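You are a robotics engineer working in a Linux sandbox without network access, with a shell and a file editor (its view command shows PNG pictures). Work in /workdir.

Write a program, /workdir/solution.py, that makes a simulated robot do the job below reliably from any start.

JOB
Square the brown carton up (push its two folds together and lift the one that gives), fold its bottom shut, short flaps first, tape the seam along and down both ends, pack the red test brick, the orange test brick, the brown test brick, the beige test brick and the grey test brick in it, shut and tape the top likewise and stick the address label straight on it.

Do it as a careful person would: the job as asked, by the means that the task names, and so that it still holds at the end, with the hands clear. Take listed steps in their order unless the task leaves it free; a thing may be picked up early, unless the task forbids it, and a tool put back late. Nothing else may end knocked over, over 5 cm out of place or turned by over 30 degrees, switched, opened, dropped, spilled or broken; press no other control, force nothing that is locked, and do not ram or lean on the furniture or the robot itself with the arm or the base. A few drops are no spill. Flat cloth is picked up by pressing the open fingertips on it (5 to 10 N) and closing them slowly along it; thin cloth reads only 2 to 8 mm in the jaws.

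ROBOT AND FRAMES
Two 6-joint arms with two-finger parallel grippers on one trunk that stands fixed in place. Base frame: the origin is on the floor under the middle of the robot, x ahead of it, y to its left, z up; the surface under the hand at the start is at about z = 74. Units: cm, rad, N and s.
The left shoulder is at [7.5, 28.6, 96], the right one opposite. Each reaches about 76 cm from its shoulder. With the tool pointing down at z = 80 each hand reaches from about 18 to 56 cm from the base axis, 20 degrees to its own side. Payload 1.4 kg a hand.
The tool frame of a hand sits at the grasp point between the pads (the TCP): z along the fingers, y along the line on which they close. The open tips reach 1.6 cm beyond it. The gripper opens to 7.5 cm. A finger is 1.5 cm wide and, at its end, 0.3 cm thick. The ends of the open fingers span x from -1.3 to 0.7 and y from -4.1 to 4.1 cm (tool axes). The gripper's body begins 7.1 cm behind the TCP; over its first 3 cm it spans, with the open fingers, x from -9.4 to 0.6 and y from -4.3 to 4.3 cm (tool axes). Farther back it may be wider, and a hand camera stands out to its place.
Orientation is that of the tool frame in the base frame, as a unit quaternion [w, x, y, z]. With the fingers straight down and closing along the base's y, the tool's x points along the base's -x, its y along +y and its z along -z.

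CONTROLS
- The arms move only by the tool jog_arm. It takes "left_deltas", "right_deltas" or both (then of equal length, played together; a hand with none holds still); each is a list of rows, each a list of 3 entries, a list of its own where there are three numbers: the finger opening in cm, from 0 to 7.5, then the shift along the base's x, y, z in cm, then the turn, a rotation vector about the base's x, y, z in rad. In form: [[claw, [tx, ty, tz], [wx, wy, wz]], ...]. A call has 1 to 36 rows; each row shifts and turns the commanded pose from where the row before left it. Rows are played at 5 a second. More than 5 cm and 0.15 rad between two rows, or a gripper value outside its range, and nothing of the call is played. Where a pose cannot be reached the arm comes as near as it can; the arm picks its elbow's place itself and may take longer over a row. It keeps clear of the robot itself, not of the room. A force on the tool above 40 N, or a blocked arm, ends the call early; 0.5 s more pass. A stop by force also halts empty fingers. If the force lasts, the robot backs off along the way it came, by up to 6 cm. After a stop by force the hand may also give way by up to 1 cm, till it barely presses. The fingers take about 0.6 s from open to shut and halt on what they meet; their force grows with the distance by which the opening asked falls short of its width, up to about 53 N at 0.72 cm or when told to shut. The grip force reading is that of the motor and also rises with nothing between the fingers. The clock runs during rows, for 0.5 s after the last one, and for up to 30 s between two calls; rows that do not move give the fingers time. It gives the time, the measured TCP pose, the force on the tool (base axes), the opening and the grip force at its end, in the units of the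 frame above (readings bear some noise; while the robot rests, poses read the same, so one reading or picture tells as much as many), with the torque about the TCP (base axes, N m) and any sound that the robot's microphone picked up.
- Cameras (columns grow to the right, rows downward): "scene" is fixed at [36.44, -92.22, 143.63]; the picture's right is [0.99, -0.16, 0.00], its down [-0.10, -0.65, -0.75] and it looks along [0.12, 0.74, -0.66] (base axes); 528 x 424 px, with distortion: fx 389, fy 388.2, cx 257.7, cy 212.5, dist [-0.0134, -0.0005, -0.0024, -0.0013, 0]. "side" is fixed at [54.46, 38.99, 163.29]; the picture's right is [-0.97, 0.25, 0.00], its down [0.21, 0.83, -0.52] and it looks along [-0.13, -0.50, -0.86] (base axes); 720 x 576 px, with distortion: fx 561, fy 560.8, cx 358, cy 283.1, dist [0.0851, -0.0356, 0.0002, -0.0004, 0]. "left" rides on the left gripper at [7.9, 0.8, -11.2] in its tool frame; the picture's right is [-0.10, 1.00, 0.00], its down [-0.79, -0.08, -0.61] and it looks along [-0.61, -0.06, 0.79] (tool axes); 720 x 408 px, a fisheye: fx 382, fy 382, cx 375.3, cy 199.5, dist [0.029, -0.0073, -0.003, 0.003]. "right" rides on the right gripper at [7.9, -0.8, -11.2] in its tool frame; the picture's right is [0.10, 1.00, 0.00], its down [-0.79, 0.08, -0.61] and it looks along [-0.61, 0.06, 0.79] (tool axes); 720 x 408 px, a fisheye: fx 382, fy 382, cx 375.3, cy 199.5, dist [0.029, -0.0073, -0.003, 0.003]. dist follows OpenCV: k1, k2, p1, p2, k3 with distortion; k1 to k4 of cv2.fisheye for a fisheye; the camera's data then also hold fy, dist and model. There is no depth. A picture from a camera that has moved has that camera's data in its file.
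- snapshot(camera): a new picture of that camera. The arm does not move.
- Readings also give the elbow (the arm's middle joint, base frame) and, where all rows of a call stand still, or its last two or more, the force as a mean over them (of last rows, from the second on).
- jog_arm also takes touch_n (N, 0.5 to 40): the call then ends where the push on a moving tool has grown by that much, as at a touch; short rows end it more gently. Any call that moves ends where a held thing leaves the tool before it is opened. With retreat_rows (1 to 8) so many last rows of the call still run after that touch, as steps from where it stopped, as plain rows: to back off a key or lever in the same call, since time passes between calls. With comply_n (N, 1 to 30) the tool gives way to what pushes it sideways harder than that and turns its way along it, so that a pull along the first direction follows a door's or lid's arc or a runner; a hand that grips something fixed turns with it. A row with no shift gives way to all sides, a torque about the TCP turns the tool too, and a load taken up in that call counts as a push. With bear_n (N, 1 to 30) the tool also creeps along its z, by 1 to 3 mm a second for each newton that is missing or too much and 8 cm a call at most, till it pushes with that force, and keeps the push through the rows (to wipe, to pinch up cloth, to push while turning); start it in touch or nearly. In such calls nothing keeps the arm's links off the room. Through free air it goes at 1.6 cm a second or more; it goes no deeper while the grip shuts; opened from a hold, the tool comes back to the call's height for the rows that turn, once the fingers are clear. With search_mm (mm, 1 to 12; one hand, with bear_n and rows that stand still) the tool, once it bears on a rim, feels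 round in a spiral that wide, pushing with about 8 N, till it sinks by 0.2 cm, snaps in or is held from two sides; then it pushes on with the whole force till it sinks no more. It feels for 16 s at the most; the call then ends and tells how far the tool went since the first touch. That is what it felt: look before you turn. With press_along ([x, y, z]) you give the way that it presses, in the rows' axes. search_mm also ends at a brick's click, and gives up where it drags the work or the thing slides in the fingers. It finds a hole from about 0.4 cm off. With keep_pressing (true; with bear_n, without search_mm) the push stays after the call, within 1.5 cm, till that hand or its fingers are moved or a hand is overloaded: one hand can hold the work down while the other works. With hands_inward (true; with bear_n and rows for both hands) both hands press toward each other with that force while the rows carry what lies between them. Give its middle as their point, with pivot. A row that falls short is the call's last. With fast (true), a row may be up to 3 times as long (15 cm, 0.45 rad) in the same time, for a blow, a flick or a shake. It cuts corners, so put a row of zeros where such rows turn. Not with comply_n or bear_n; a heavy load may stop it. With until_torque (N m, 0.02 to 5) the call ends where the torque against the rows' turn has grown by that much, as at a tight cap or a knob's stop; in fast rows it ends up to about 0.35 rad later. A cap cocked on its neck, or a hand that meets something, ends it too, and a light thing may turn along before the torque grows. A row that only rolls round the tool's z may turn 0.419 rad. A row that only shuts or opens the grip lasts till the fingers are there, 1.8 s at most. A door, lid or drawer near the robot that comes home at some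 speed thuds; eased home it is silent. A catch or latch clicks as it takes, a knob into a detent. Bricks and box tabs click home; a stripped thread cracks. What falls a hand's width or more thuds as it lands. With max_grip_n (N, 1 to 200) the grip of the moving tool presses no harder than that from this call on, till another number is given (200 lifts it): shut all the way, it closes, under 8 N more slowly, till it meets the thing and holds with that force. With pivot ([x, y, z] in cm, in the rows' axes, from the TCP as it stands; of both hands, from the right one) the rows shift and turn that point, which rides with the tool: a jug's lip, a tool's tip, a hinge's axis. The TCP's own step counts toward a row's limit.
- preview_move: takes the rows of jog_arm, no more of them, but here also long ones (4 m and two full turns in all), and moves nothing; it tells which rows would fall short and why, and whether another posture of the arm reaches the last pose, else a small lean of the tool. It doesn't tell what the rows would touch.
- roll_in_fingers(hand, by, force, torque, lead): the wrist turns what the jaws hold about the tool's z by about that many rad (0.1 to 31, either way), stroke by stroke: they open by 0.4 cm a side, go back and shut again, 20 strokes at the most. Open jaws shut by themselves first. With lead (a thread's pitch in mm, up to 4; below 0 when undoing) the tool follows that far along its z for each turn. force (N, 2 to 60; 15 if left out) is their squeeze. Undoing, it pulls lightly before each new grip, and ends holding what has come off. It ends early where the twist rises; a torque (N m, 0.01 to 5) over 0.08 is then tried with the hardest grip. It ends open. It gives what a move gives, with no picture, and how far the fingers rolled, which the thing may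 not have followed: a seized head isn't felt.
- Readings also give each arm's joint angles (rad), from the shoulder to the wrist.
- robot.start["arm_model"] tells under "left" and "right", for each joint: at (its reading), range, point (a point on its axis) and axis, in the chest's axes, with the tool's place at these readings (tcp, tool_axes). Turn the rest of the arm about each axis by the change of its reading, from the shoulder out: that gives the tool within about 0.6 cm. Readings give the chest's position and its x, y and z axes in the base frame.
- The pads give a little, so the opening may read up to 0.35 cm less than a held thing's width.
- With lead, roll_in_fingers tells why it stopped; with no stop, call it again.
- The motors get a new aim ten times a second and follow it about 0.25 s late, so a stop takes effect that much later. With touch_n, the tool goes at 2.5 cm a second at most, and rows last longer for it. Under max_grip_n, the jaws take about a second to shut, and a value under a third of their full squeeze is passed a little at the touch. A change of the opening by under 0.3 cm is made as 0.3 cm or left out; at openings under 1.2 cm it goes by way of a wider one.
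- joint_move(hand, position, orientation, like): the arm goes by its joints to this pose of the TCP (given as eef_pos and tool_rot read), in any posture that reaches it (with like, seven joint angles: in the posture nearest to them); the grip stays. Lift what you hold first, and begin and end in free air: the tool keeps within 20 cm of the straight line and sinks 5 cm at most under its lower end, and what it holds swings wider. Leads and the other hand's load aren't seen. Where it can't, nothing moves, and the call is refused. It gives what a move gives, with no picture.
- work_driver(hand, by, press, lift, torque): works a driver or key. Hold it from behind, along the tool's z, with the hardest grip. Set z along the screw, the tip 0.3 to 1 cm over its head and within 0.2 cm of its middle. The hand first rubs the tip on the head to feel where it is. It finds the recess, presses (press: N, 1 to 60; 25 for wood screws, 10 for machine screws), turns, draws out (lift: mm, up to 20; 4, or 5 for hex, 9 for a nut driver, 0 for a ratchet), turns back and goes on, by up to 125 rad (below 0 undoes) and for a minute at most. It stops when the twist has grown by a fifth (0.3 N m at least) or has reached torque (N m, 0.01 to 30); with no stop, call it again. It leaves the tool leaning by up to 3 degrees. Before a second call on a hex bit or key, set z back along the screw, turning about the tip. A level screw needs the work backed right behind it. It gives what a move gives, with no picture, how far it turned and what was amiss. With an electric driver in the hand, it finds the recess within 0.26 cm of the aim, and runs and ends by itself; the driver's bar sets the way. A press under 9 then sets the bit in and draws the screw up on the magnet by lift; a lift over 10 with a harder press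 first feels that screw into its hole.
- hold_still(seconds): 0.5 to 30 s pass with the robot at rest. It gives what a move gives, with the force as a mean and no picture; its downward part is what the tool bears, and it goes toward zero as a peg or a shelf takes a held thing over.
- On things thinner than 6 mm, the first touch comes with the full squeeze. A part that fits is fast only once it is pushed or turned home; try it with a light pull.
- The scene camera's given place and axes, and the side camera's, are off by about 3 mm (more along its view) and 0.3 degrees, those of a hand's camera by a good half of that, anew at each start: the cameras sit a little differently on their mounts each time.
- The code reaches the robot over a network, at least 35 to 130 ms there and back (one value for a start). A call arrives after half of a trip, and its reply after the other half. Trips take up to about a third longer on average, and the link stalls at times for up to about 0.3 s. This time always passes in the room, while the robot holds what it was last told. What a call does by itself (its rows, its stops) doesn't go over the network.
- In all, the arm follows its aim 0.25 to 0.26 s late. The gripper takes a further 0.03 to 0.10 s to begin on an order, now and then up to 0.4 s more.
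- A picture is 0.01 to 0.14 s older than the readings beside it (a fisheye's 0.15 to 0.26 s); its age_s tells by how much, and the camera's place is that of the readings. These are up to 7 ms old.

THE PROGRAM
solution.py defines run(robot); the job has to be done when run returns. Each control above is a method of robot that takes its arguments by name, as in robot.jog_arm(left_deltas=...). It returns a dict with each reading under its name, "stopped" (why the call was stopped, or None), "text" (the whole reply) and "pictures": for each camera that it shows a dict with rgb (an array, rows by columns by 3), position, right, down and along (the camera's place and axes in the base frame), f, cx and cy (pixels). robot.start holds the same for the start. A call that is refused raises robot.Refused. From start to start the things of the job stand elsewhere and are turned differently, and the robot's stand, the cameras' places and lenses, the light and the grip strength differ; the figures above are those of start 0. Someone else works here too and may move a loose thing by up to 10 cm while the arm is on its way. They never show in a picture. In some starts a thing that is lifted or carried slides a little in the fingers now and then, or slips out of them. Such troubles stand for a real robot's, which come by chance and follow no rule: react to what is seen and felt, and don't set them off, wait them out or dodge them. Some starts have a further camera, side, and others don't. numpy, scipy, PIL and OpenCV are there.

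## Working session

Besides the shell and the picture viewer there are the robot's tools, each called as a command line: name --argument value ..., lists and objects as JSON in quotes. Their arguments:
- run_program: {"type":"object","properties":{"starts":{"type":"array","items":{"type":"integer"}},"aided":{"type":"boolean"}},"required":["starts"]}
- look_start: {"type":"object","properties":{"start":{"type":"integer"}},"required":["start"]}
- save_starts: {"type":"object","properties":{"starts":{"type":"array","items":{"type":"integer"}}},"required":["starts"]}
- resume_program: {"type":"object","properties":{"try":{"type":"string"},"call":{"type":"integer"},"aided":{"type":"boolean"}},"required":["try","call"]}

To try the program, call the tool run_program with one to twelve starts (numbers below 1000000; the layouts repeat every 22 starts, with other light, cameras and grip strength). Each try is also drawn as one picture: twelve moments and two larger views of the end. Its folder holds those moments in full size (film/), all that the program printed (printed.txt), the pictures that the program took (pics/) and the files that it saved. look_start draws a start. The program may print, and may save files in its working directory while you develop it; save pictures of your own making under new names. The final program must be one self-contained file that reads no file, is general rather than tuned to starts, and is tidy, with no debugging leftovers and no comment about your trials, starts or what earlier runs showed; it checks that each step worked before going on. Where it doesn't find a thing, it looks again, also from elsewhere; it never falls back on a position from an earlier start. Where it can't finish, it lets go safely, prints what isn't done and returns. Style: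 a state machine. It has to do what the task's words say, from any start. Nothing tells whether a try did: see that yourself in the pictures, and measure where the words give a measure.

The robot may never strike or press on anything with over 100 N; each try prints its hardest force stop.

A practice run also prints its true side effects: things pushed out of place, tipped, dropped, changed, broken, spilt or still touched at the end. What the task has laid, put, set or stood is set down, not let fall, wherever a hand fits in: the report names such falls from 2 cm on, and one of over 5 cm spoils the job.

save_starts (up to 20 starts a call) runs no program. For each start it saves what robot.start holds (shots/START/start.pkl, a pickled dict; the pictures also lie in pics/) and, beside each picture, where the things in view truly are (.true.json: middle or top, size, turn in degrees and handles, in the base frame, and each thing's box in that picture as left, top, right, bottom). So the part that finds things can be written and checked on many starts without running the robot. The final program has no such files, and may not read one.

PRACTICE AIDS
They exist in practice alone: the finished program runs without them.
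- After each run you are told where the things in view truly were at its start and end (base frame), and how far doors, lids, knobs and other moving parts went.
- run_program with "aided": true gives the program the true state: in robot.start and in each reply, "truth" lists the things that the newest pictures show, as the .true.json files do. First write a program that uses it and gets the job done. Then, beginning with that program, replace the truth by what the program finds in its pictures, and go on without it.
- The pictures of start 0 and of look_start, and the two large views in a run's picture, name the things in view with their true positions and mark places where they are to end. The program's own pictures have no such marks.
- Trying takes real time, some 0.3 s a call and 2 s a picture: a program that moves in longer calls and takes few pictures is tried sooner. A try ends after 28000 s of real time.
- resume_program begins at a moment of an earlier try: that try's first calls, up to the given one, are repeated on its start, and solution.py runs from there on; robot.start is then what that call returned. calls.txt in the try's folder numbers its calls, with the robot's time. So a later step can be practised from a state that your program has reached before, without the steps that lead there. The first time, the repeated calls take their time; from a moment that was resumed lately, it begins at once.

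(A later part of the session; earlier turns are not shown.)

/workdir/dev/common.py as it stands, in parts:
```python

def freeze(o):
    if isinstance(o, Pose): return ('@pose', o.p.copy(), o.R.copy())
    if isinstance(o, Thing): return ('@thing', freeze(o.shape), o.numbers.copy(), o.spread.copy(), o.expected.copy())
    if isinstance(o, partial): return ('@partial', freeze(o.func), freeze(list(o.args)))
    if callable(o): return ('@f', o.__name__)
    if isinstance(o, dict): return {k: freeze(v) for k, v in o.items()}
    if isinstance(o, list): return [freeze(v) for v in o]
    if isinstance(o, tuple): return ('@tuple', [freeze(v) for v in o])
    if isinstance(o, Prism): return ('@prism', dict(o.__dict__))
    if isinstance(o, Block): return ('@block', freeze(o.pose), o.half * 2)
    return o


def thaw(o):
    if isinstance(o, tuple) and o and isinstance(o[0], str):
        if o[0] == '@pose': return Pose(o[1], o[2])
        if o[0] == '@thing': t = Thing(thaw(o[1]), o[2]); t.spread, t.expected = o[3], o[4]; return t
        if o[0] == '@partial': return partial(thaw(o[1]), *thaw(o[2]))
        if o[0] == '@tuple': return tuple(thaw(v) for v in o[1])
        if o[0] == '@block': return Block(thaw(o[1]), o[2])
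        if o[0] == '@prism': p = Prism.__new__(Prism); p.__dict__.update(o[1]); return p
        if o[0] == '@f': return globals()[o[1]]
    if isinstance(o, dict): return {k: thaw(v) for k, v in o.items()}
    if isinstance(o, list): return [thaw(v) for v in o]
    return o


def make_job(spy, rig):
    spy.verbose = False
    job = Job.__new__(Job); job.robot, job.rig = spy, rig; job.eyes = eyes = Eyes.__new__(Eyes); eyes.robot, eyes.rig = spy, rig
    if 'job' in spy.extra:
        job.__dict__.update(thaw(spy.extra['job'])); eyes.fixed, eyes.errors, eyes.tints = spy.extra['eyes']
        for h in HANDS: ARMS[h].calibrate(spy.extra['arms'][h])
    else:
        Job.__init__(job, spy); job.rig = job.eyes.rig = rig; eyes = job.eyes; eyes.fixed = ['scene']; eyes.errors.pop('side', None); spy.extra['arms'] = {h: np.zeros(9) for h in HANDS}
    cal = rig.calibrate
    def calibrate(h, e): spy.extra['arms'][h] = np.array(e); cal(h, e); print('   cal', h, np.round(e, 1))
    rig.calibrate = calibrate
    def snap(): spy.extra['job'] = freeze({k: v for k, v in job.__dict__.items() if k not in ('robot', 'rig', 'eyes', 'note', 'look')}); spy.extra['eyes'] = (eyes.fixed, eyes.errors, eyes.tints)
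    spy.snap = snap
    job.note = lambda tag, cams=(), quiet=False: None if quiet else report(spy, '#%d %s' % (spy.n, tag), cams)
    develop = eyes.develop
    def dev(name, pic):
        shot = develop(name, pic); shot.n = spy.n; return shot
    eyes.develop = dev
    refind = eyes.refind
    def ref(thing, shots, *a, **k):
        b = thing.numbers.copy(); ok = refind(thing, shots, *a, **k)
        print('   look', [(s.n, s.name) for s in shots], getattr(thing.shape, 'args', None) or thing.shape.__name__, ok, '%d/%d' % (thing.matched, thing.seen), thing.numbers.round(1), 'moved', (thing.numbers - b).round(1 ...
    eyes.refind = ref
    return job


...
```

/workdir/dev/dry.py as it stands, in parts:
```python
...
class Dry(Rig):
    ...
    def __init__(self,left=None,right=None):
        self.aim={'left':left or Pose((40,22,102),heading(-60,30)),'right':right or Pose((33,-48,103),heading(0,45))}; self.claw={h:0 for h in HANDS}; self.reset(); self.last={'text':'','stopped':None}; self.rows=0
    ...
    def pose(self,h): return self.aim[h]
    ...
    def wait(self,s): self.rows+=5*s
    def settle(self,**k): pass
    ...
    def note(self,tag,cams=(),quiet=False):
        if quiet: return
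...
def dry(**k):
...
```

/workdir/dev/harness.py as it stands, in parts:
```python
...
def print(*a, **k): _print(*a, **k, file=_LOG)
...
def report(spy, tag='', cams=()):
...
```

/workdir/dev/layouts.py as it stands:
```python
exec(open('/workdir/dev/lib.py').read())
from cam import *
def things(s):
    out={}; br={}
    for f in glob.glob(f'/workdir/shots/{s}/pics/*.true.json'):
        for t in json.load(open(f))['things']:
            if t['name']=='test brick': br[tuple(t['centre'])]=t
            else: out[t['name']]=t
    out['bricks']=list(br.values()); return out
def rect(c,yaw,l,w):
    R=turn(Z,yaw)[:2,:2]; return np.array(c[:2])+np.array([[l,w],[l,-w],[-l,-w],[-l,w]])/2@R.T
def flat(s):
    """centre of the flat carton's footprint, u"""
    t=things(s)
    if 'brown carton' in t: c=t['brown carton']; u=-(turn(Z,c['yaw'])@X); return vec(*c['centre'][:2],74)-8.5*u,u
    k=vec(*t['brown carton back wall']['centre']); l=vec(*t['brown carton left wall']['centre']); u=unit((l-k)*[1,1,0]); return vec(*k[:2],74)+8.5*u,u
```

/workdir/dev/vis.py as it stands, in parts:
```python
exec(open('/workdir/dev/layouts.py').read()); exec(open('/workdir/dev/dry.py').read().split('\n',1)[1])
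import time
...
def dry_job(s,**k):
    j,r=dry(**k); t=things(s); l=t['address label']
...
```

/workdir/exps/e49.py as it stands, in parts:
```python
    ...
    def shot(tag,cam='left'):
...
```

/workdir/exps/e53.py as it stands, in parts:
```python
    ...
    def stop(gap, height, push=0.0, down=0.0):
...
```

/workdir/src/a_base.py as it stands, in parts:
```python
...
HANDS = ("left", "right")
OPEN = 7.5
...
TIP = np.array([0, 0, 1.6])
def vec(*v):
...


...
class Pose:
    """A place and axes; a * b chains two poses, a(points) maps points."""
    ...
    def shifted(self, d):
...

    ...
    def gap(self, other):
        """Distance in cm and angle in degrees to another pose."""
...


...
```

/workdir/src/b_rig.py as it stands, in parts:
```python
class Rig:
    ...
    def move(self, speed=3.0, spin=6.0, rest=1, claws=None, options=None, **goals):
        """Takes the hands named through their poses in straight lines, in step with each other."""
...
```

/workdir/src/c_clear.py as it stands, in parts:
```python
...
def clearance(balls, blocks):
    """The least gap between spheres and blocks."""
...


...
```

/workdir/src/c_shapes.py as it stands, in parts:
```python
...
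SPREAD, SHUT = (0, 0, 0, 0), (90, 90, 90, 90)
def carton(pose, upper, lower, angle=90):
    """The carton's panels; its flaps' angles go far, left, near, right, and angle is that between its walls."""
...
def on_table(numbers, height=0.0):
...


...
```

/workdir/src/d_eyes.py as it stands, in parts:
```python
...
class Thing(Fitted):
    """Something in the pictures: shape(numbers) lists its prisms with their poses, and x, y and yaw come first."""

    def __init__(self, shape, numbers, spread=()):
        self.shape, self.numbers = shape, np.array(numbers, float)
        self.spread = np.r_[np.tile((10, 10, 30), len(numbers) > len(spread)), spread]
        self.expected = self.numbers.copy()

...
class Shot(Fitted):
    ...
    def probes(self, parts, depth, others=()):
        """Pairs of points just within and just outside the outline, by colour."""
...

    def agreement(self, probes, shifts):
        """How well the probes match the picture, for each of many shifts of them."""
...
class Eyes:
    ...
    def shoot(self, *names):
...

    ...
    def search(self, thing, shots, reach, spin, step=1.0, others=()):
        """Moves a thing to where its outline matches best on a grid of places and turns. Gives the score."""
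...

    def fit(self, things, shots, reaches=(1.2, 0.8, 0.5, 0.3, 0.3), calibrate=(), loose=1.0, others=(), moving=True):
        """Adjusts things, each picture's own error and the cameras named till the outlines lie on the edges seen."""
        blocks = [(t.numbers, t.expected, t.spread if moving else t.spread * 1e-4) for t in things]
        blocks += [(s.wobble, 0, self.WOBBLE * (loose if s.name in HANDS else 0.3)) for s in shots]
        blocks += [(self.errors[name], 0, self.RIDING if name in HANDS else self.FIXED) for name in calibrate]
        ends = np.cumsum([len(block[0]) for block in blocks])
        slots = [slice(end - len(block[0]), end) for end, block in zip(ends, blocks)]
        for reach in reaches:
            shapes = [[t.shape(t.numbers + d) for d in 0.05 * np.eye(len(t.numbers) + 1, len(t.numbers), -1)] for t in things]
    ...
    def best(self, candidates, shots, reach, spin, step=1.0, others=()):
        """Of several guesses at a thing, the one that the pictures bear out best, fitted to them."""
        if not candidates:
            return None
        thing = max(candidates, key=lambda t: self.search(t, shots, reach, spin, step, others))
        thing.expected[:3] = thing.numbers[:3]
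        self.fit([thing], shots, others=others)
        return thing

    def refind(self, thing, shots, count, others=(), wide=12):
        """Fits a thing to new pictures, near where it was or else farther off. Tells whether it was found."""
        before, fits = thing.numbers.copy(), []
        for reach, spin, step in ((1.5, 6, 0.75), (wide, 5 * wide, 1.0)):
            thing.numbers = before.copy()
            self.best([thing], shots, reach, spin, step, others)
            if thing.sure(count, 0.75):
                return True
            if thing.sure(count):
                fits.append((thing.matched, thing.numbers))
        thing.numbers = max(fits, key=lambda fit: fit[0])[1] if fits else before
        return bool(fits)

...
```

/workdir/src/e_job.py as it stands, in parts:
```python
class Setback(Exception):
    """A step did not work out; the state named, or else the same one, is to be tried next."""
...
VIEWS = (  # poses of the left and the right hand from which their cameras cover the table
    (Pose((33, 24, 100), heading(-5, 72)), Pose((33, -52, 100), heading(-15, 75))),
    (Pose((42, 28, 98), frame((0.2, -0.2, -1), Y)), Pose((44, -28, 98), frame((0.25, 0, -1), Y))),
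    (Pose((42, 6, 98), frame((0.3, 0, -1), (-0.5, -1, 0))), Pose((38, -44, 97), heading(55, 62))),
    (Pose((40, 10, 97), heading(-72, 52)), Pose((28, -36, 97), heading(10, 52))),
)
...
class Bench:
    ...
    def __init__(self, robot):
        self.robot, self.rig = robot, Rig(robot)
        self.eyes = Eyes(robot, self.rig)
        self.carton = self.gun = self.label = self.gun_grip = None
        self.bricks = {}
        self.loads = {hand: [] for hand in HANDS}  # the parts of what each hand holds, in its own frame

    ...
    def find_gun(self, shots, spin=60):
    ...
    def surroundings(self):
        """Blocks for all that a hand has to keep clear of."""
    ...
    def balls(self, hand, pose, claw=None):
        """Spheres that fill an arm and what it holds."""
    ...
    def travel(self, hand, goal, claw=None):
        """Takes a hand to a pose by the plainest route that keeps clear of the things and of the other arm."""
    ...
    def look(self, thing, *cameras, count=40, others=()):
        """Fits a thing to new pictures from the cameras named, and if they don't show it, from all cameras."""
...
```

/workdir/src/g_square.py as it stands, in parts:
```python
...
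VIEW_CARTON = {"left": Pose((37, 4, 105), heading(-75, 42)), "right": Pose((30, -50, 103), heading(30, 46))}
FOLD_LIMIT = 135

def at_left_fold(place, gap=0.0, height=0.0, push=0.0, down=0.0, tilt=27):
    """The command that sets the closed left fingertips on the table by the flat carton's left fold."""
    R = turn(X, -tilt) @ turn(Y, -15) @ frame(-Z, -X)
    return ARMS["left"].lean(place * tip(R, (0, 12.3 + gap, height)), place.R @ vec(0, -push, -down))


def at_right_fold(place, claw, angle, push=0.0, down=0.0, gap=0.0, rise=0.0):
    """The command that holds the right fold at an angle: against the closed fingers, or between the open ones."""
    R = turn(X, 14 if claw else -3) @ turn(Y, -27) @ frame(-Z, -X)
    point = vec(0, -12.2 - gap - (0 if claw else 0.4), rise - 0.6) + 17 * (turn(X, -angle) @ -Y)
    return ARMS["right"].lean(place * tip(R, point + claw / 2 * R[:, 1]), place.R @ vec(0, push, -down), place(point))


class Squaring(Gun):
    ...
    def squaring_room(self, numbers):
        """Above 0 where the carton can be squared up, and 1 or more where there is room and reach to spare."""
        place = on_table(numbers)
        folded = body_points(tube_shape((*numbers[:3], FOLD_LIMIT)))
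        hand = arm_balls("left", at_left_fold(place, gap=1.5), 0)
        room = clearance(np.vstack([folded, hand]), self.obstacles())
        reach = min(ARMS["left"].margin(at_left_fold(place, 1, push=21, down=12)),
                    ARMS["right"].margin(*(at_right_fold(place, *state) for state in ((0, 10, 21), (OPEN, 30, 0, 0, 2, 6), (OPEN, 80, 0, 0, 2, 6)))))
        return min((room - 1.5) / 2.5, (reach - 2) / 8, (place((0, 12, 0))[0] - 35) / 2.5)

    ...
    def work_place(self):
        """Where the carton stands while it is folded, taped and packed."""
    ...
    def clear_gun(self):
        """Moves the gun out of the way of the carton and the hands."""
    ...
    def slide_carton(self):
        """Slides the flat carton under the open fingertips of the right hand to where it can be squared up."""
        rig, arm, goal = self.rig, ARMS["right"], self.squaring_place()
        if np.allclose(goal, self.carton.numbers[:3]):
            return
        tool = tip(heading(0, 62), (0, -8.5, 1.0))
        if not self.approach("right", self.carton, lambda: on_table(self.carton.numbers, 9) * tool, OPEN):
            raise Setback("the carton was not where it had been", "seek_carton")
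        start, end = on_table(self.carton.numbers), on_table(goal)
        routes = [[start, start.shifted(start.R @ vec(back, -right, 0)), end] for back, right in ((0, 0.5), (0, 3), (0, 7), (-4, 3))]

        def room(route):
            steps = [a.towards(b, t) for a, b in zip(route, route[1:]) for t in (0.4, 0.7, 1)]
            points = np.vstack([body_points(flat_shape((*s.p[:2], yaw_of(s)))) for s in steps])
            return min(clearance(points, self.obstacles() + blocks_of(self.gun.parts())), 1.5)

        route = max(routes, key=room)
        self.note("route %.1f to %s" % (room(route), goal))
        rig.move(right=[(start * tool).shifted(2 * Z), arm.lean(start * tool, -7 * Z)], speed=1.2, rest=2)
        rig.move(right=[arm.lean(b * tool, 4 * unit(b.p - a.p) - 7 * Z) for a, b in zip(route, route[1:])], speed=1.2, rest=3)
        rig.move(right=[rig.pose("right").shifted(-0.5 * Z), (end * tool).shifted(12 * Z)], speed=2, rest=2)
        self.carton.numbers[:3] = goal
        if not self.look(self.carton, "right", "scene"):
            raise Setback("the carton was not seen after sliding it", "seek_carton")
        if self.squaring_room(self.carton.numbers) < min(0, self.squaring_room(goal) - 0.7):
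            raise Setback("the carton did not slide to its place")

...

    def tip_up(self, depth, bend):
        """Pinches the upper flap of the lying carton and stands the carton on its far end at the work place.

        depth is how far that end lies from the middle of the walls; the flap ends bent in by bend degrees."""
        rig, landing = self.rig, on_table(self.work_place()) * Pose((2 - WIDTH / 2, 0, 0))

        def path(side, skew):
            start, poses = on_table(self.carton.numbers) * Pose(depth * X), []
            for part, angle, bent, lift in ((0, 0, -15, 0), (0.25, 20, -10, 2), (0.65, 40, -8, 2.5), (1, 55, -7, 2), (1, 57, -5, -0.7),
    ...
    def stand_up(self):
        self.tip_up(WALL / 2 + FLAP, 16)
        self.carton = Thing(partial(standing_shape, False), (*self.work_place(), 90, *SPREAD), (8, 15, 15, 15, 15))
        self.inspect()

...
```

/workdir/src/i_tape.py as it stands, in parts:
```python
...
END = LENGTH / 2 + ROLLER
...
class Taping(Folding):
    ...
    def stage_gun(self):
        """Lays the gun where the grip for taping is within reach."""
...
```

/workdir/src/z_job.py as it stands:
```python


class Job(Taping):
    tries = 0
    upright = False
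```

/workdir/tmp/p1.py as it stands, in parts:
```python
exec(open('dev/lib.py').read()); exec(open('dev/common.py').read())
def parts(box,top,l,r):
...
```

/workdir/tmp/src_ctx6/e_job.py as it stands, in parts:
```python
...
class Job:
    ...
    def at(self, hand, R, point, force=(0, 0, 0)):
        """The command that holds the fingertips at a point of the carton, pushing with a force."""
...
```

```bash
cd /workdir && python3 - <<'E'
import re
s=open('dev/common.py').read()
s=s.replace("return ('@thing', freeze(o.shape), o.numbers.copy(), o.spread.copy(), o.expected.copy())","return ('@thing', freeze({k: (v.copy() if isinstance(v, np.ndarray) else v) for k, v in o.__dict__.items()}))")
s=s.replace("t = Thing(thaw(o[1]), o[2]); t.spread, t.expected = o[3], o[4]; return t","t = Thing.__new__(Thing); t.__dict__.update(thaw(o[1])); return t")
open('dev/common.py','w').write(s)

s=open('src/d_eyes.py').read()
s=s.replace('''    def __init__(self, shape, numbers, spread=()):
        self.shape, self.numbers = shape, np.array(numbers, float)
''','''    def __init__(self, shape, numbers, spread=(), hinges=()):
        self.shape, self.numbers = shape, np.array(numbers, float)
        self.hinges = hinges  # which of the numbers are angles of folds, to be found anywhere between open and shut
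''')
s=s.replace('''    def fit(self, things, shots,''','''    def unfold(self, thing, shots, others=()):
        """Turns each of a thing's folds to the angle at which its outline matches best."""
        shifts = np.array([(x, y, 0) for x in (-0.7, 0, 0.7) for y in (-0.7, 0, 0.7)])

        def score(index, angle):
            parts = thing.shape(np.where(np.arange(len(thing.numbers)) == index, angle, thing.numbers))
            total = sum(shot.agreement(shot.probes(parts, 0.8, others), shifts) for shot in shots).max()
            return total - min(abs(angle - thing.expected[index]) / 5, 4)

        for index in thing.hinges:
            thing.numbers[index] = thing.expected[index] = max((thing.numbers[index], *range(2, 99, 6)), key=partial(score, index))

    def fit(self, things, shots,''')
s=s.replace('''        thing.expected[:3] = thing.numbers[:3]
        self.fit([thing], shots, others=others)''','''        if thing.hinges:
            self.unfold(thing, shots, others)
            self.search(thing, shots, 1.5, 3, 0.75, others)
        thing.expected[:3] = thing.numbers[:3]
        self.fit([thing], shots, others=others)''')
s=s.replace('''        before, fits = thing.numbers.copy(), []
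        for reach, spin, step in ((1.5, 6, 0.75), (wide, 5 * wide, 1.0)):
            thing.numbers = before.copy()
''','''        before, fits = thing.numbers.copy(), []
        for reach, spin, step in ((1.5, 6, 0.75), (wide, 5 * wide, 1.0)):
            thing.numbers, thing.expected = before.copy(), before.copy()
''')
open('src/d_eyes.py','w').write(s)

s=open('src/g_square.py').read()
s=s.replace("point = vec(0, -12.2 - gap - (0 if claw else 0.4), rise - 0.6) + 17","point = vec(0, -12.2 - gap - (0 if claw else 0.4), rise - np.interp(angle, (10, 30), (0.6, 1.5))) + 17")
s=s.replace("for state in ((0, 10, 21), (OPEN, 30, 0, 0, 2, 6), (OPEN, 80, 0, 0, 2, 6)))))","for state in ((0, 10, 21), (OPEN, 30, 0, 0, 1), (OPEN, 80, 0, 0, 2, 6)))))")
a=s.index("        if self.squaring_room(self.carton.numbers) < min(0, self.squaring_room(goal) - 0.7):")
b=s.index("    def tip_up(")
s=s[:a]+'''        if self.squaring_room(self.carton.numbers) < -0.1 - 0.3 * self.tries:
            raise Setback("the carton did not slide to its place")

    def face_folds(self):
        """Takes the open hands over the two folds of the lying carton and finds it afresh. Gives the angle between its walls."""
        self.carton = tube = Thing(tube_shape, np.r_[self.carton.numbers, 2][:4], (20,), hinges=[3])
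        for _ in range(3):
            place, opened = on_table(tube.numbers), tube.numbers[3]
            ready = {"left": at_left_fold(place, 3 + opened / 20, 9), "right": at_right_fold(place, OPEN, opened + 6, gap=1, rise=7)}
            for hand in HANDS:
                self.travel(hand, ready[hand], OPEN)
            self.rig.settle(**ready)
            if not self.look(tube, *HANDS, count=60):
                break
            if place.gap(on_table(tube.numbers))[0] < 2 and abs(tube.numbers[3] - opened) < 15:
                return tube.numbers[3]
        raise Setback("the carton was not where it had been", "seek_carton")

    def set_left_at_fold(self):
        place = on_table(self.carton.numbers)
        self.rig.move(left=[at_left_fold(place, 1, 3), at_left_fold(place, 0.6, down=3)], claws={"left": 0}, speed=1.2)

    def press_folds(self, claw, *steps, speed=0.8):
        """Each step is the right fold's angle and the forces, inward and downward, on it. Gives the gap between the hands."""
        rig, place, tilt = self.rig, on_table(self.carton.numbers), (27, 22, 32)[self.tries % 3]
        if not rig.move(left=[at_left_fold(place, 0.8, 0, push, 7 + push / 4, tilt) for _, push, _ in steps],
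                        right=[at_right_fold(place * Pose(1.1 * Y), claw, *step) for step in steps], speed=speed, rest=2):
            raise Setback("the hands were stopped at the folds")
        self.note("th %d" % steps[-1][0])
        return (rig.pose("left")(TIP) - rig.pose("right")(TIP)) @ place.R[:, 1]

    def open_carton(self):
        """Pushes the two folds together and lifts the right one, which gives, so far that it does not lie flat again."""
        rig, opened = self.rig, self.face_folds()
        if opened > 16:
            return
        if self.squaring_room(self.carton.numbers) < -0.9 and self.visits["slide_carton"] < 4:
            raise Setback("the carton has been moved", "slide_carton")
        place = on_table(self.carton.numbers)
        self.set_left_at_fold()
        rig.move(right=[at_right_fold(place, 0, opened, gap=1.5, rise=rise) for rise in (3, 0.2)], claws={"right": 0}, speed=1.2)
        flat = self.press_folds(0, (opened, 0, 0), (opened, 6, 0))
        force = 21.5 if opened < 6 else 12
        closer = flat - self.press_folds(0, (opened + 7, 6, 0), (opened + 10, force, 0), (opened + 16, force - 2.5, 0), (34, 10, 0), (42, 6, 0))
        self.note("closer %.1f" % closer)
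        if not 2.5 < closer < 7:
            self.press_folds(0, (opened, 5, 0), (opened, 0, 0))
            raise Setback("the carton did not open")
        self.press_folds(0, (52, 5, 0), (64, 4, 0), (77, 4, 1), speed=1.2)
        self.press_folds(0, (70, 0, 0), (50, 0, 0), (30, 0, 0), speed=1.8)
        rig.move(right=at_right_fold(place, 0, 26, gap=1.5), left=at_left_fold(place, 1.5, 1), speed=2)
        self.carton.numbers[3] = 27

    def square(self):
        """Hooks the right fold and takes it far past square, from where the tube springs back to square."""
        rig, opened = self.rig, self.face_folds()
        if opened < 10:
            raise Setback("the carton lies flat", "open_carton")
        place = on_table(self.carton.numbers)
        self.set_left_at_fold()
        rig.move(right=at_right_fold(place, OPEN, opened, gap=1), speed=1.5)
        steps = ((opened, 2, 0), (35, 3, 0), (45, 5, 0), (60, 5, 0), (70, 5, 2), (80, 4, 6), (90, 4, 10))
        self.press_folds(OPEN, *(step for step in steps if step[0] >= min(opened, 90)))
        place = place * Pose(1.1 * Y)
        rig.move(left=[at_left_fold(place, 3, 1, tilt=35), at_left_fold(place, 13, 12), VIEW_CARTON["left"].shifted(10 * Y - 6 * Z)], claws={"left": OPEN})
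        rig.move(right=[at_right_fold(place, OPEN, a, 2, down) for a, down in ((105, 10), (120, 9), (FOLD_LIMIT, 8))], speed=1, rest=4)
        self.note("over")
        rig.move(right=[at_right_fold(place, OPEN, a) for a in (125, 110, 95, 80)] + [at_right_fold(place, OPEN, 80, gap=2, rise=7)], speed=1.5, rest=4)
        self.carton.numbers[3] = 85
        if not self.look(self.carton, "left", "scene", count=60):
            raise Setback("the carton was not seen after squaring it", "seek_carton")
        self.note("rest %s" % self.carton.numbers)
        if self.carton.numbers[3] < 78:
            raise Setback("the carton does not stay square")

'''+s[b:]
s=s.replace('''(*self.work_place(), 90, *SPREAD), (8, 15, 15, 15, 15))''','''(*self.work_place(), 85, *SPREAD), (8, 15, 15, 15, 15), hinges=[4, 5, 6, 7])''')
open('src/g_square.py','w').write(s)
s=open('src/z_job.py').read()
s=s.replace("    tries = 0\n","    tries = 0\n    visits = {'slide_carton': 9}\n")
open('src/z_job.py','w').write(s)
E
cat dev/dry.py | head -60; python3 tmp/t14.py | cut -c1-120
```

```text
exec(open('/workdir/dev/lib.py').read())
def bdist(a,b): return (np.linalg.norm(a[:,None,:3]-b[None,:,:3],axis=2)-a[:,None,3]-b[None,:,3]).min()
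class Dry(Rig):
    """Plays paths on paper: least joint margin and hand-hand gap per note."""
    def __init__(self,left=None,right=None):
        self.aim={'left':left or Pose((40,22,102),heading(-60,30)),'right':right or Pose((33,-48,103),heading(0,45))}; self.claw={h:0 for h in HANDS}; self.reset(); self.last={'text':'','stopped':None}; self.rows=0
    def reset(self): self.m={h:99 for h in HANDS}; self.gap=99; self.room=99
    job=None
    def pose(self,h): return self.aim[h]
    def width(self,h): return self.claw[h]
    def wait(self,s): self.rows+=5*s
    def settle(self,**k): pass
    def play(self,paths,**o):
        n=max(len(p) for p in paths.values()); paths=self.even({h:list(p)+[p[-1]]*(n-len(p)) for h,p in paths.items()}); n=max(len(p) for p in paths.values()); self.rows+=n+3
        for i in range(n):
            for h,p in paths.items(): self.aim[h],self.claw[h]=p[i]; self.m[h]=min(self.m[h],ARMS[h].margin(p[i][0]))
            if i%2==0 or i==n-1:
                b=[arm_balls(h,self.aim[h],self.claw[h]) for h in HANDS]; self.gap=min(self.gap,bdist(*b))
                if self.job: self.room=min(self.room,clearance(np.vstack(b),self.job.obstacles()+ROOM[1:]))
        return True
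    def note(self,tag,cams=(),quiet=False):
        if quiet: return
        self.out.append('%s %d/%d/%.0f'%(tag[:22 if tag[:3]=='tra' else 7],self.m['left'],self.m['right'],self.gap)+(' ROOM%.0f'%self.room if self.room<2 else '')); self.reset()
    out=[]
def dry(**k):
    r=Dry(**k); r.out=[]; j=Job.__new__(Job); j.rig=r; j.note=r.note; j.loads={h:[] for h in HANDS}; j.gun_grip=None; return j,r
0 (42, -24, 28.4) [-0.1 -0.5 31.3 27.   1.9 17.  36.3] -0.81
0 (43.6, -24.3, 27.2) [ 0.4  0.4 34.2 25.  -7.9 15.6 38.1] -0.46
5 (38, -36, 0) [ 5.6  4.3 29.5 40.3 25.9 25.4 38. ] 1.13
5 (39.2, -35.2, 13.1) [ 3.6  4.3 41.7 27.1  8.4 16.7 36.5] 0.59
5 (42, -32, 13.2) [ 1.7  1.5 45.6 30.8 12.9 19.7 39.3] 0.02
5 (42.8, -32.5, 14.2) [ 2.1  1.9 44.7 27.5  2.4 17.4 39.9] 0.17
17 (46, -20, 18.5) [ 3.9  5.2 50.6 40.4 24.  25.9 42.2] 0.97
17 (46.9, -19.4, 23) [ 3.   5.3 46.2 33.3  3.8 20.8 42.2] 0.58
17 (44, -20, 23) [ 3.1  7.  43.3 37.5 21.  24.2 39.3] 0.63
17 (45.5, -20.4, 22.4) [ 3.7  6.4 45.  35.2 14.2 22.5 40.9] 0.87
0 [ 47. -28.  29.] [ 42. -28.  29.] [  2.3   0.7  27.9  18.1 -20.6  10.7  36.2] -0.31
1 [52. -6.  0.] [ 46. -16.   0.] [ 5.3  4.1 63.  60.  50.5 41.2 46. ] 1.03
2 [ 40. -18.   3.] [ 40. -24.   3.] [ 6.5  4.5 61.6 55.8 41.3 35.5 39.4] 1.2
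3 [ 51. -19.   5.] [ 50. -28.   5.] [ 5.3  4.3 20.2 39.9 18.7 24.8 49. ] 1.1
4 [ 47. -12.   0.] [ 46. -20.   0.] [ 5.2  5.  59.7 58.6 46.3 38.8 46. ] 1.39
5 [ 52. -26.   0.] [ 38. -36.   0.] [ 5.6  4.3 29.5 40.3 25.9 25.4 38. ] 1.13
6 [ 52. -23.  -2.] [ 46. -30.  -2.] [ 5.6  4.7 17.3 49.7 34.5 31.8 46.4] 1.29
7 [ 50. -11.   6.] [ 48. -20.   6.] [ 4.3  4.3 60.3 54.2 38.4 33.9 46.7] 1.1
8 [ 47. -12.   0.] [ 46. -20.   0.] [ 5.2  4.8 59.7 58.6 46.3 38.8 46. ] 1.34
9 [ 50. -13.  -2.] [ 50. -24.  -2.] [ 7.   4.9 23.8 56.3 40.3 34.8 50.4] 1.35
10 [ 52. -12.   0.] [ 50. -22.   0.] [ 6.   4.1 41.2 56.8 40.7 35.  50. ] 1.03
11 [ 47. -17.  10.] [ 47. -17.  10.] [ 3.5  2.3 64.4 53.9 38.2 33.7 45.3] 0.32
12 [ 39. -24.   2.] [ 38. -30.   2.] [ 4.6  4.6 57.  49.  34.2 30.5 37.6] 1.03
13 [ 51. -16.  -2.] [ 50. -26.  -2.] [ 4.2  4.8 12.2 53.2 37.3 33.1 50.4] 1.1
14 [ 48. -13.  14.] [ 48. -20.  14.] [ 5.   4.  57.5 43.6 27.3 27.5 45.1] 1.0
15 [ 37. -17.   5.] [ 40. -26.   5.] [ 4.7  5.5 57.7 52.1 36.9 32.7 39. ] 1.29
16 [ 45. -23.  13.] [ 42. -32.  13.] [ 4.3  8.  45.8 31.1 13.3 19.8 39.3] 1.13
17 [ 48. -14.  19.] [ 48. -20.  19.] [ 4.7  4.6 51.5 36.3 10.1 22.7 44.1] 1.24
18 [ 47. -14.  -4.] [ 46. -22.  -4.] [ 6.2  4.  54.1 58.7 47.5 39.6 46.8] 1.01
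19 [ 52. -23.  -5.] [ 44. -30.  -5.] [ 5.6  4.6 22.7 54.3 38.8 34.4 45. ] 1.23
20 [39. -8. 22.] [ 42. -16.  22.] [ 5.7  4.8 46.4 47.4 32.3 30.5 37.5] 1.0
21 [44. -9. 16.] [ 44. -14.  16.] [ 4.5  4.8 57.8 54.8 39.1 34.6 40.7] 1.21
```

```bash
cd /workdir && cat > src/z_job.py <<'E'


class Job(Taping):
    """The state machine. A state that works out leads to the one that it returns, or else to the next in NEXT."""

    NEXT = {"survey": "clear_gun", "clear_gun": "slide_carton", "slide_carton": "open_carton", "open_carton": "square",
            "square": "stand_up", "stand_up": "stage_gun", "stage_gun": "short_flaps", "short_flaps": "long_flaps",
            "long_flaps": "tape", "tape": "done"}
    MOST_VISITS = 7

    def back_off(self):
        """Takes the load off the hands and draws empty ones back from whatever they are at."""
        rig = self.rig
        for hand in HANDS:
            pose = rig.pose(hand)
            if self.loads[hand] or (rig.aim[hand].gap(pose)[0] < 1.5 and clearance(self.balls(hand, pose), self.surroundings()) > 2):
                continue
            rig.move(**{hand: pose}, speed=1.5, claws={hand: max(rig.claw[hand], 2.5)})
            rig.move(**{hand: (pose * Pose(-4 * Z)).shifted(3 * Z)}, speed=1.5)

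    def seek_gun(self):
        """Looks for the gun all over its side of the table, then goes back to the step that needed it."""
        self.travel("right", VIEWS[0][1].shifted(vec(0, -4, 2) + self.tries * vec(4, -3, 1)), OPEN)
        self.rig.wait(0.5)
        found = self.find_gun(self.eyes.shoot(*self.eyes.fixed, "right"), 180)
        if not found:
            raise Setback("the tape gun was not found")
        self.gun = found
        return self.broken_off

    def seek_carton(self):
        """Finds where the carton is and which way up, and picks the step that goes on from there."""
        for hand in HANDS:
            self.travel(hand, VIEW_CARTON[hand].shifted(vec(-2, 0, 2) * (1 + self.tries)), OPEN)
        self.rig.wait(0.5)
        shots, here = self.eyes.shoot(*self.eyes.errors), self.carton.numbers[:3]
        guesses = [Thing(tube_shape, (*here, angle), (20,), hinges=[3]) for angle in (2, 40, 85)]
        guesses += [standing(False, here, (0, angle, 0, angle)) for angle in (0, 82) if self.visits["stand_up"]]
        found = [thing for thing in guesses if self.eyes.refind(thing, shots, 100, wide=15)]
        if not found:
            raise Setback("the carton was not found")
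        self.carton = max(found, key=lambda thing: thing.matched ** 2 / thing.seen)
        if self.carton.shape is not tube_shape:
            return "stage_gun"
        angle = self.carton.numbers[3]
        return "slide_carton" if angle < 8 else "square" if angle < 78 else "stand_up"

    def work(self, state="survey"):
        while state != "done":
            self.visits[state] += 1
            if self.visits[state] > self.MOST_VISITS:
                return state
            self.note("== %s t%.0f" % (state, self.rig.last["time"]), plain=True)
            self.tries = self.failures[state]
            try:
                state = getattr(self, state)() or self.NEXT[state]
            except Setback as setback:
                print(f"{state}: {setback}")
                self.failures[state] += 1
                if not state.startswith("seek"):
                    self.broken_off = state
                state = setback.state or state
                self.back_off()
            if self.note("next", state=state): return state
        return state
E
python3 - <<'E'
s=open('/workdir/src/e_job.py').read()
s=s.replace('''        self.bricks = {}
        self.loads =''','''        self.bricks, self.upright = {}, False
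        self.visits, self.failures, self.tries, self.broken_off = Counter(), Counter(), 0, None
        self.loads =''')
open('/workdir/src/e_job.py','w').write(s)
s=open('/workdir/src/a_base.py').read()
s=s.replace("import re\n","import re\nfrom collections import Counter\n")
open('/workdir/src/a_base.py','w').write(s)
s=open('/workdir/src/g_square.py').read()
s=s.replace('''Thing(partial(standing_shape, False), (*self.work_place(), 85, *SPREAD), (8, 15, 15, 15, 15), hinges=[4, 5, 6, 7])''','standing(False, self.work_place(), SPREAD)')
s=s.replace('''def at_left_fold(''','''def standing(upright, place, flaps):
    return Thing(partial(standing_shape, upright), (*place, 90 if upright else 85, *flaps), (1 if upright else 8, 15, 15, 15, 15), hinges=[4, 5, 6, 7])


def at_left_fold(''',1)
s=s.replace('''        if np.allclose(goal, self.carton.numbers[:3]):
            return
''','''        if np.allclose(goal, self.carton.numbers[:3]):
            return
        self.carton = Thing(flat_shape, self.carton.numbers[:3])
''')
s=s.replace("self.squaring_room(self.carton.numbers) < -0.1 - 0.3 * self.tries","self.squaring_room(self.carton.numbers) < min(0, self.squaring_room(goal)) - 0.2 - 0.3 * self.tries")
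open('/workdir/src/g_square.py','w').write(s)
s=open('/workdir/dev/common.py').read()
s=s.replace("    if isinstance(o, dict): return {k: freeze(v)","    if isinstance(o, Counter): return Counter(o)\n    if isinstance(o, dict): return {k: freeze(v)")
s=s.replace("    if isinstance(o, dict): return {k: thaw(v)","    if isinstance(o, Counter): return o\n    if isinstance(o, dict): return {k: thaw(v)")
s=s.replace("""    job.note = lambda tag, cams=(), quiet=False: None if quiet else report(spy, '#%d %s' % (spy.n, tag), cams)
""","""    job_stop = spy.stop = {'states': (), 'fails': 4}
    def note(tag, cams=(), quiet=False, plain=False, state=None):
        if state: return state in spy.stop['states'] or sum(job.failures.values()) - spy.fails0 >= spy.stop['fails']
        if plain: return print(tag, 'from #%d' % spy.n, 'real %.0f' % (_time.time() - _T0))
        if not quiet: report(spy, '#%d %s' % (spy.n, tag), cams)
    job.note = note; spy.fails0 = sum(job.failures.values())
""")
s=s.replace("def freeze(o):","_T0 = _time.time()\n\n\ndef go(spy, rig, state='survey', until=(), fails=4):\n    job = make_job(spy, rig); spy.stop.update(states=until, fails=fails); print('== END', job.work(state), '#%d' % spy.n); return job\n\n\ndef freeze(o):")
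open('/workdir/dev/common.py','w').write(s)
s=open('/workdir/dev/dry.py').read()
s=s.replace("def note(self,tag,cams=(),quiet=False):\n        if quiet: return","def note(self,tag,cams=(),quiet=False,plain=False,state=None):\n        if quiet or state: return")
s=s.replace("j.gun_grip=None;","j.gun_grip=None; j.upright=False; j.tries=0; j.visits=Counter(); j.failures=Counter();")
open('/workdir/dev/dry.py','w').write(s)
E
cat tmp/t10.py; cat tmp/t13.py | head -30
```

```text
exec(open('/workdir/dev/vis.py').read())
for s in range(22):
    t0=time.time(); j,r=dry_job(s,left=VIEWS[-1][0],right=VIEWS[-1][1]); n=j.note; j.note=lambda t,c=(),quiet=False: n(t,quiet=quiet) if not t.startswith(('th','closer','rest','route','pinched','insp')) else None
    r.width=lambda h:1; c0=j.carton.numbers.copy()
    P=j.squaring_place(); room=j.squaring_room(P); j.clear_gun(); j.note('gun'); j.slide_carton()
    r.pose=lambda h,r=r: r.aim[h]
    try: j.square()
    except Setback as e: j.carton.numbers[3]=30; j.square()
    j.stand_up()
    print(s,c0.round(),P[:2],'%.1f'%room,j.work_place()[1],j.gun.numbers[:2],'|'.join(r.out),'%.0fs'%(time.time()-t0))
exec(open('/workdir/dev/vis.py').read())
for s,u in ((4,0),(5,0),(4,1),(5,1),(6,1),(13,1)):
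    j,r=dry_standing(s,u); j.long_flaps(); r.out.clear(); j.fit_gun=lambda: j.note('fit'); r.force=lambda h:np.zeros(3); j.tape(); j.note('end')
    print(s,u,'|'.join(r.out))
```

```bash
cd /workdir && cat > tmp/t10.py <<'E'
exec(open('/workdir/dev/vis.py').read())
for s in (0,5,16,17,20):
    t0=time.time(); j,r=dry_job(s,left=VIEWS[-1][0],right=VIEWS[-1][1]); n=j.note; j.note=lambda t,c=(),quiet=False: n(t,quiet=quiet) if not t.startswith(('th','closer','rest','route','pinched','insp')) else None
    r.width=lambda h:1; c0=j.carton.numbers.copy(); j.visits['slide_carton']=9
    j.clear_gun(); j.note('gun'); j.slide_carton()
    try: j.open_carton()
    except Setback as e: j.carton.numbers[3]=27; j.back_off()
    j.note('open'); j.square(); j.stand_up(); j.stage_gun(); j.note('end')
    print(s,c0.round(),j.work_place()[1],j.gun.numbers[:2],'|'.join(r.out),'%.0fs'%(time.time()-t0))
E
python3 tmp/t10.py; dev/x <<'E'
def experiment(spy, rig):
    go(spy, rig)
E
```

```text
0 [ 47. -28.  29.] -26.0 [ 43. -60.] gun 99/-60/38|open 27/2/14 ROOM-2|travel left 0.6 via 1 99/99/99|travel right 1.1 via 1 31/99/14 ROOM1|over 31/1/12 ROOM-2|way 1 0 99/10/31|stood 99/11/28|end 43/3/28 5s
5 [ 52. -26.   0.] -32.0 [ 41. -66.] gun 99/11/39|open 27/32/16 ROOM0|travel right 1.1 via 1 30/99/19|over 28/15/14 ROOM-1|way -1  99/24/38|stood 99/2/24|travel right 0.8 via 1 99/18/23|end 43/9/23 5s
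16 [ 45. -23.  13.] -26.0 [ 43. -60.] gun 99/43/39|open 45/19/16|travel right 0.7 via 1 49/99/19|over 45/13/13|way 1 0 99/19/35|stood 99/0/28|end 43/3/28 5s
17 [ 48. -14.  19.] -26.0 [ 41. -66.] gun 99/24/38|open 46/14/16|travel right 0.8 via 1 55/99/28|over 45/13/14|way -1  99/21/25|stood 99/11/15|travel right 0.5 via 1 99/28/16|end 43/9/16 5s
20 [39. -8. 22.] -26.0 [ 43. -60.] gun 99/24/38|open 46/26/16|travel right 1.1 via 1 50/99/27|over 36/15/14 ROOM1|way -1  99/29/20|stood 99/3/13|travel right 0.5 via 1 99/28/16|end 43/9/16 5s
built e56
```

```bash
cd /workdir && python3 - <<'E'
s=open('/workdir/src/g_square.py').read()
s=s.replace('''        rig.move(left=[at_left_fold(place, 3, 1, tilt=35), at_left_fold(place, 13, 12), VIEW_CARTON["left"].shifted(10 * Y - 6 * Z)], claws={"left": OPEN})
''','''        rig.move(left=[at_left_fold(place, 2, 3, tilt=35), at_left_fold(place, 4, 7, tilt=35), at_left_fold(place, 13, 13)])
        rig.move(left=VIEW_CARTON["left"].shifted(10 * Y - 6 * Z), claws={"left": OPEN})
''')
open('/workdir/src/g_square.py','w').write(s)
E
dev/x <<'E'
def experiment(spy, rig):
    go(spy, rig)
E
```

```text
built e57
```

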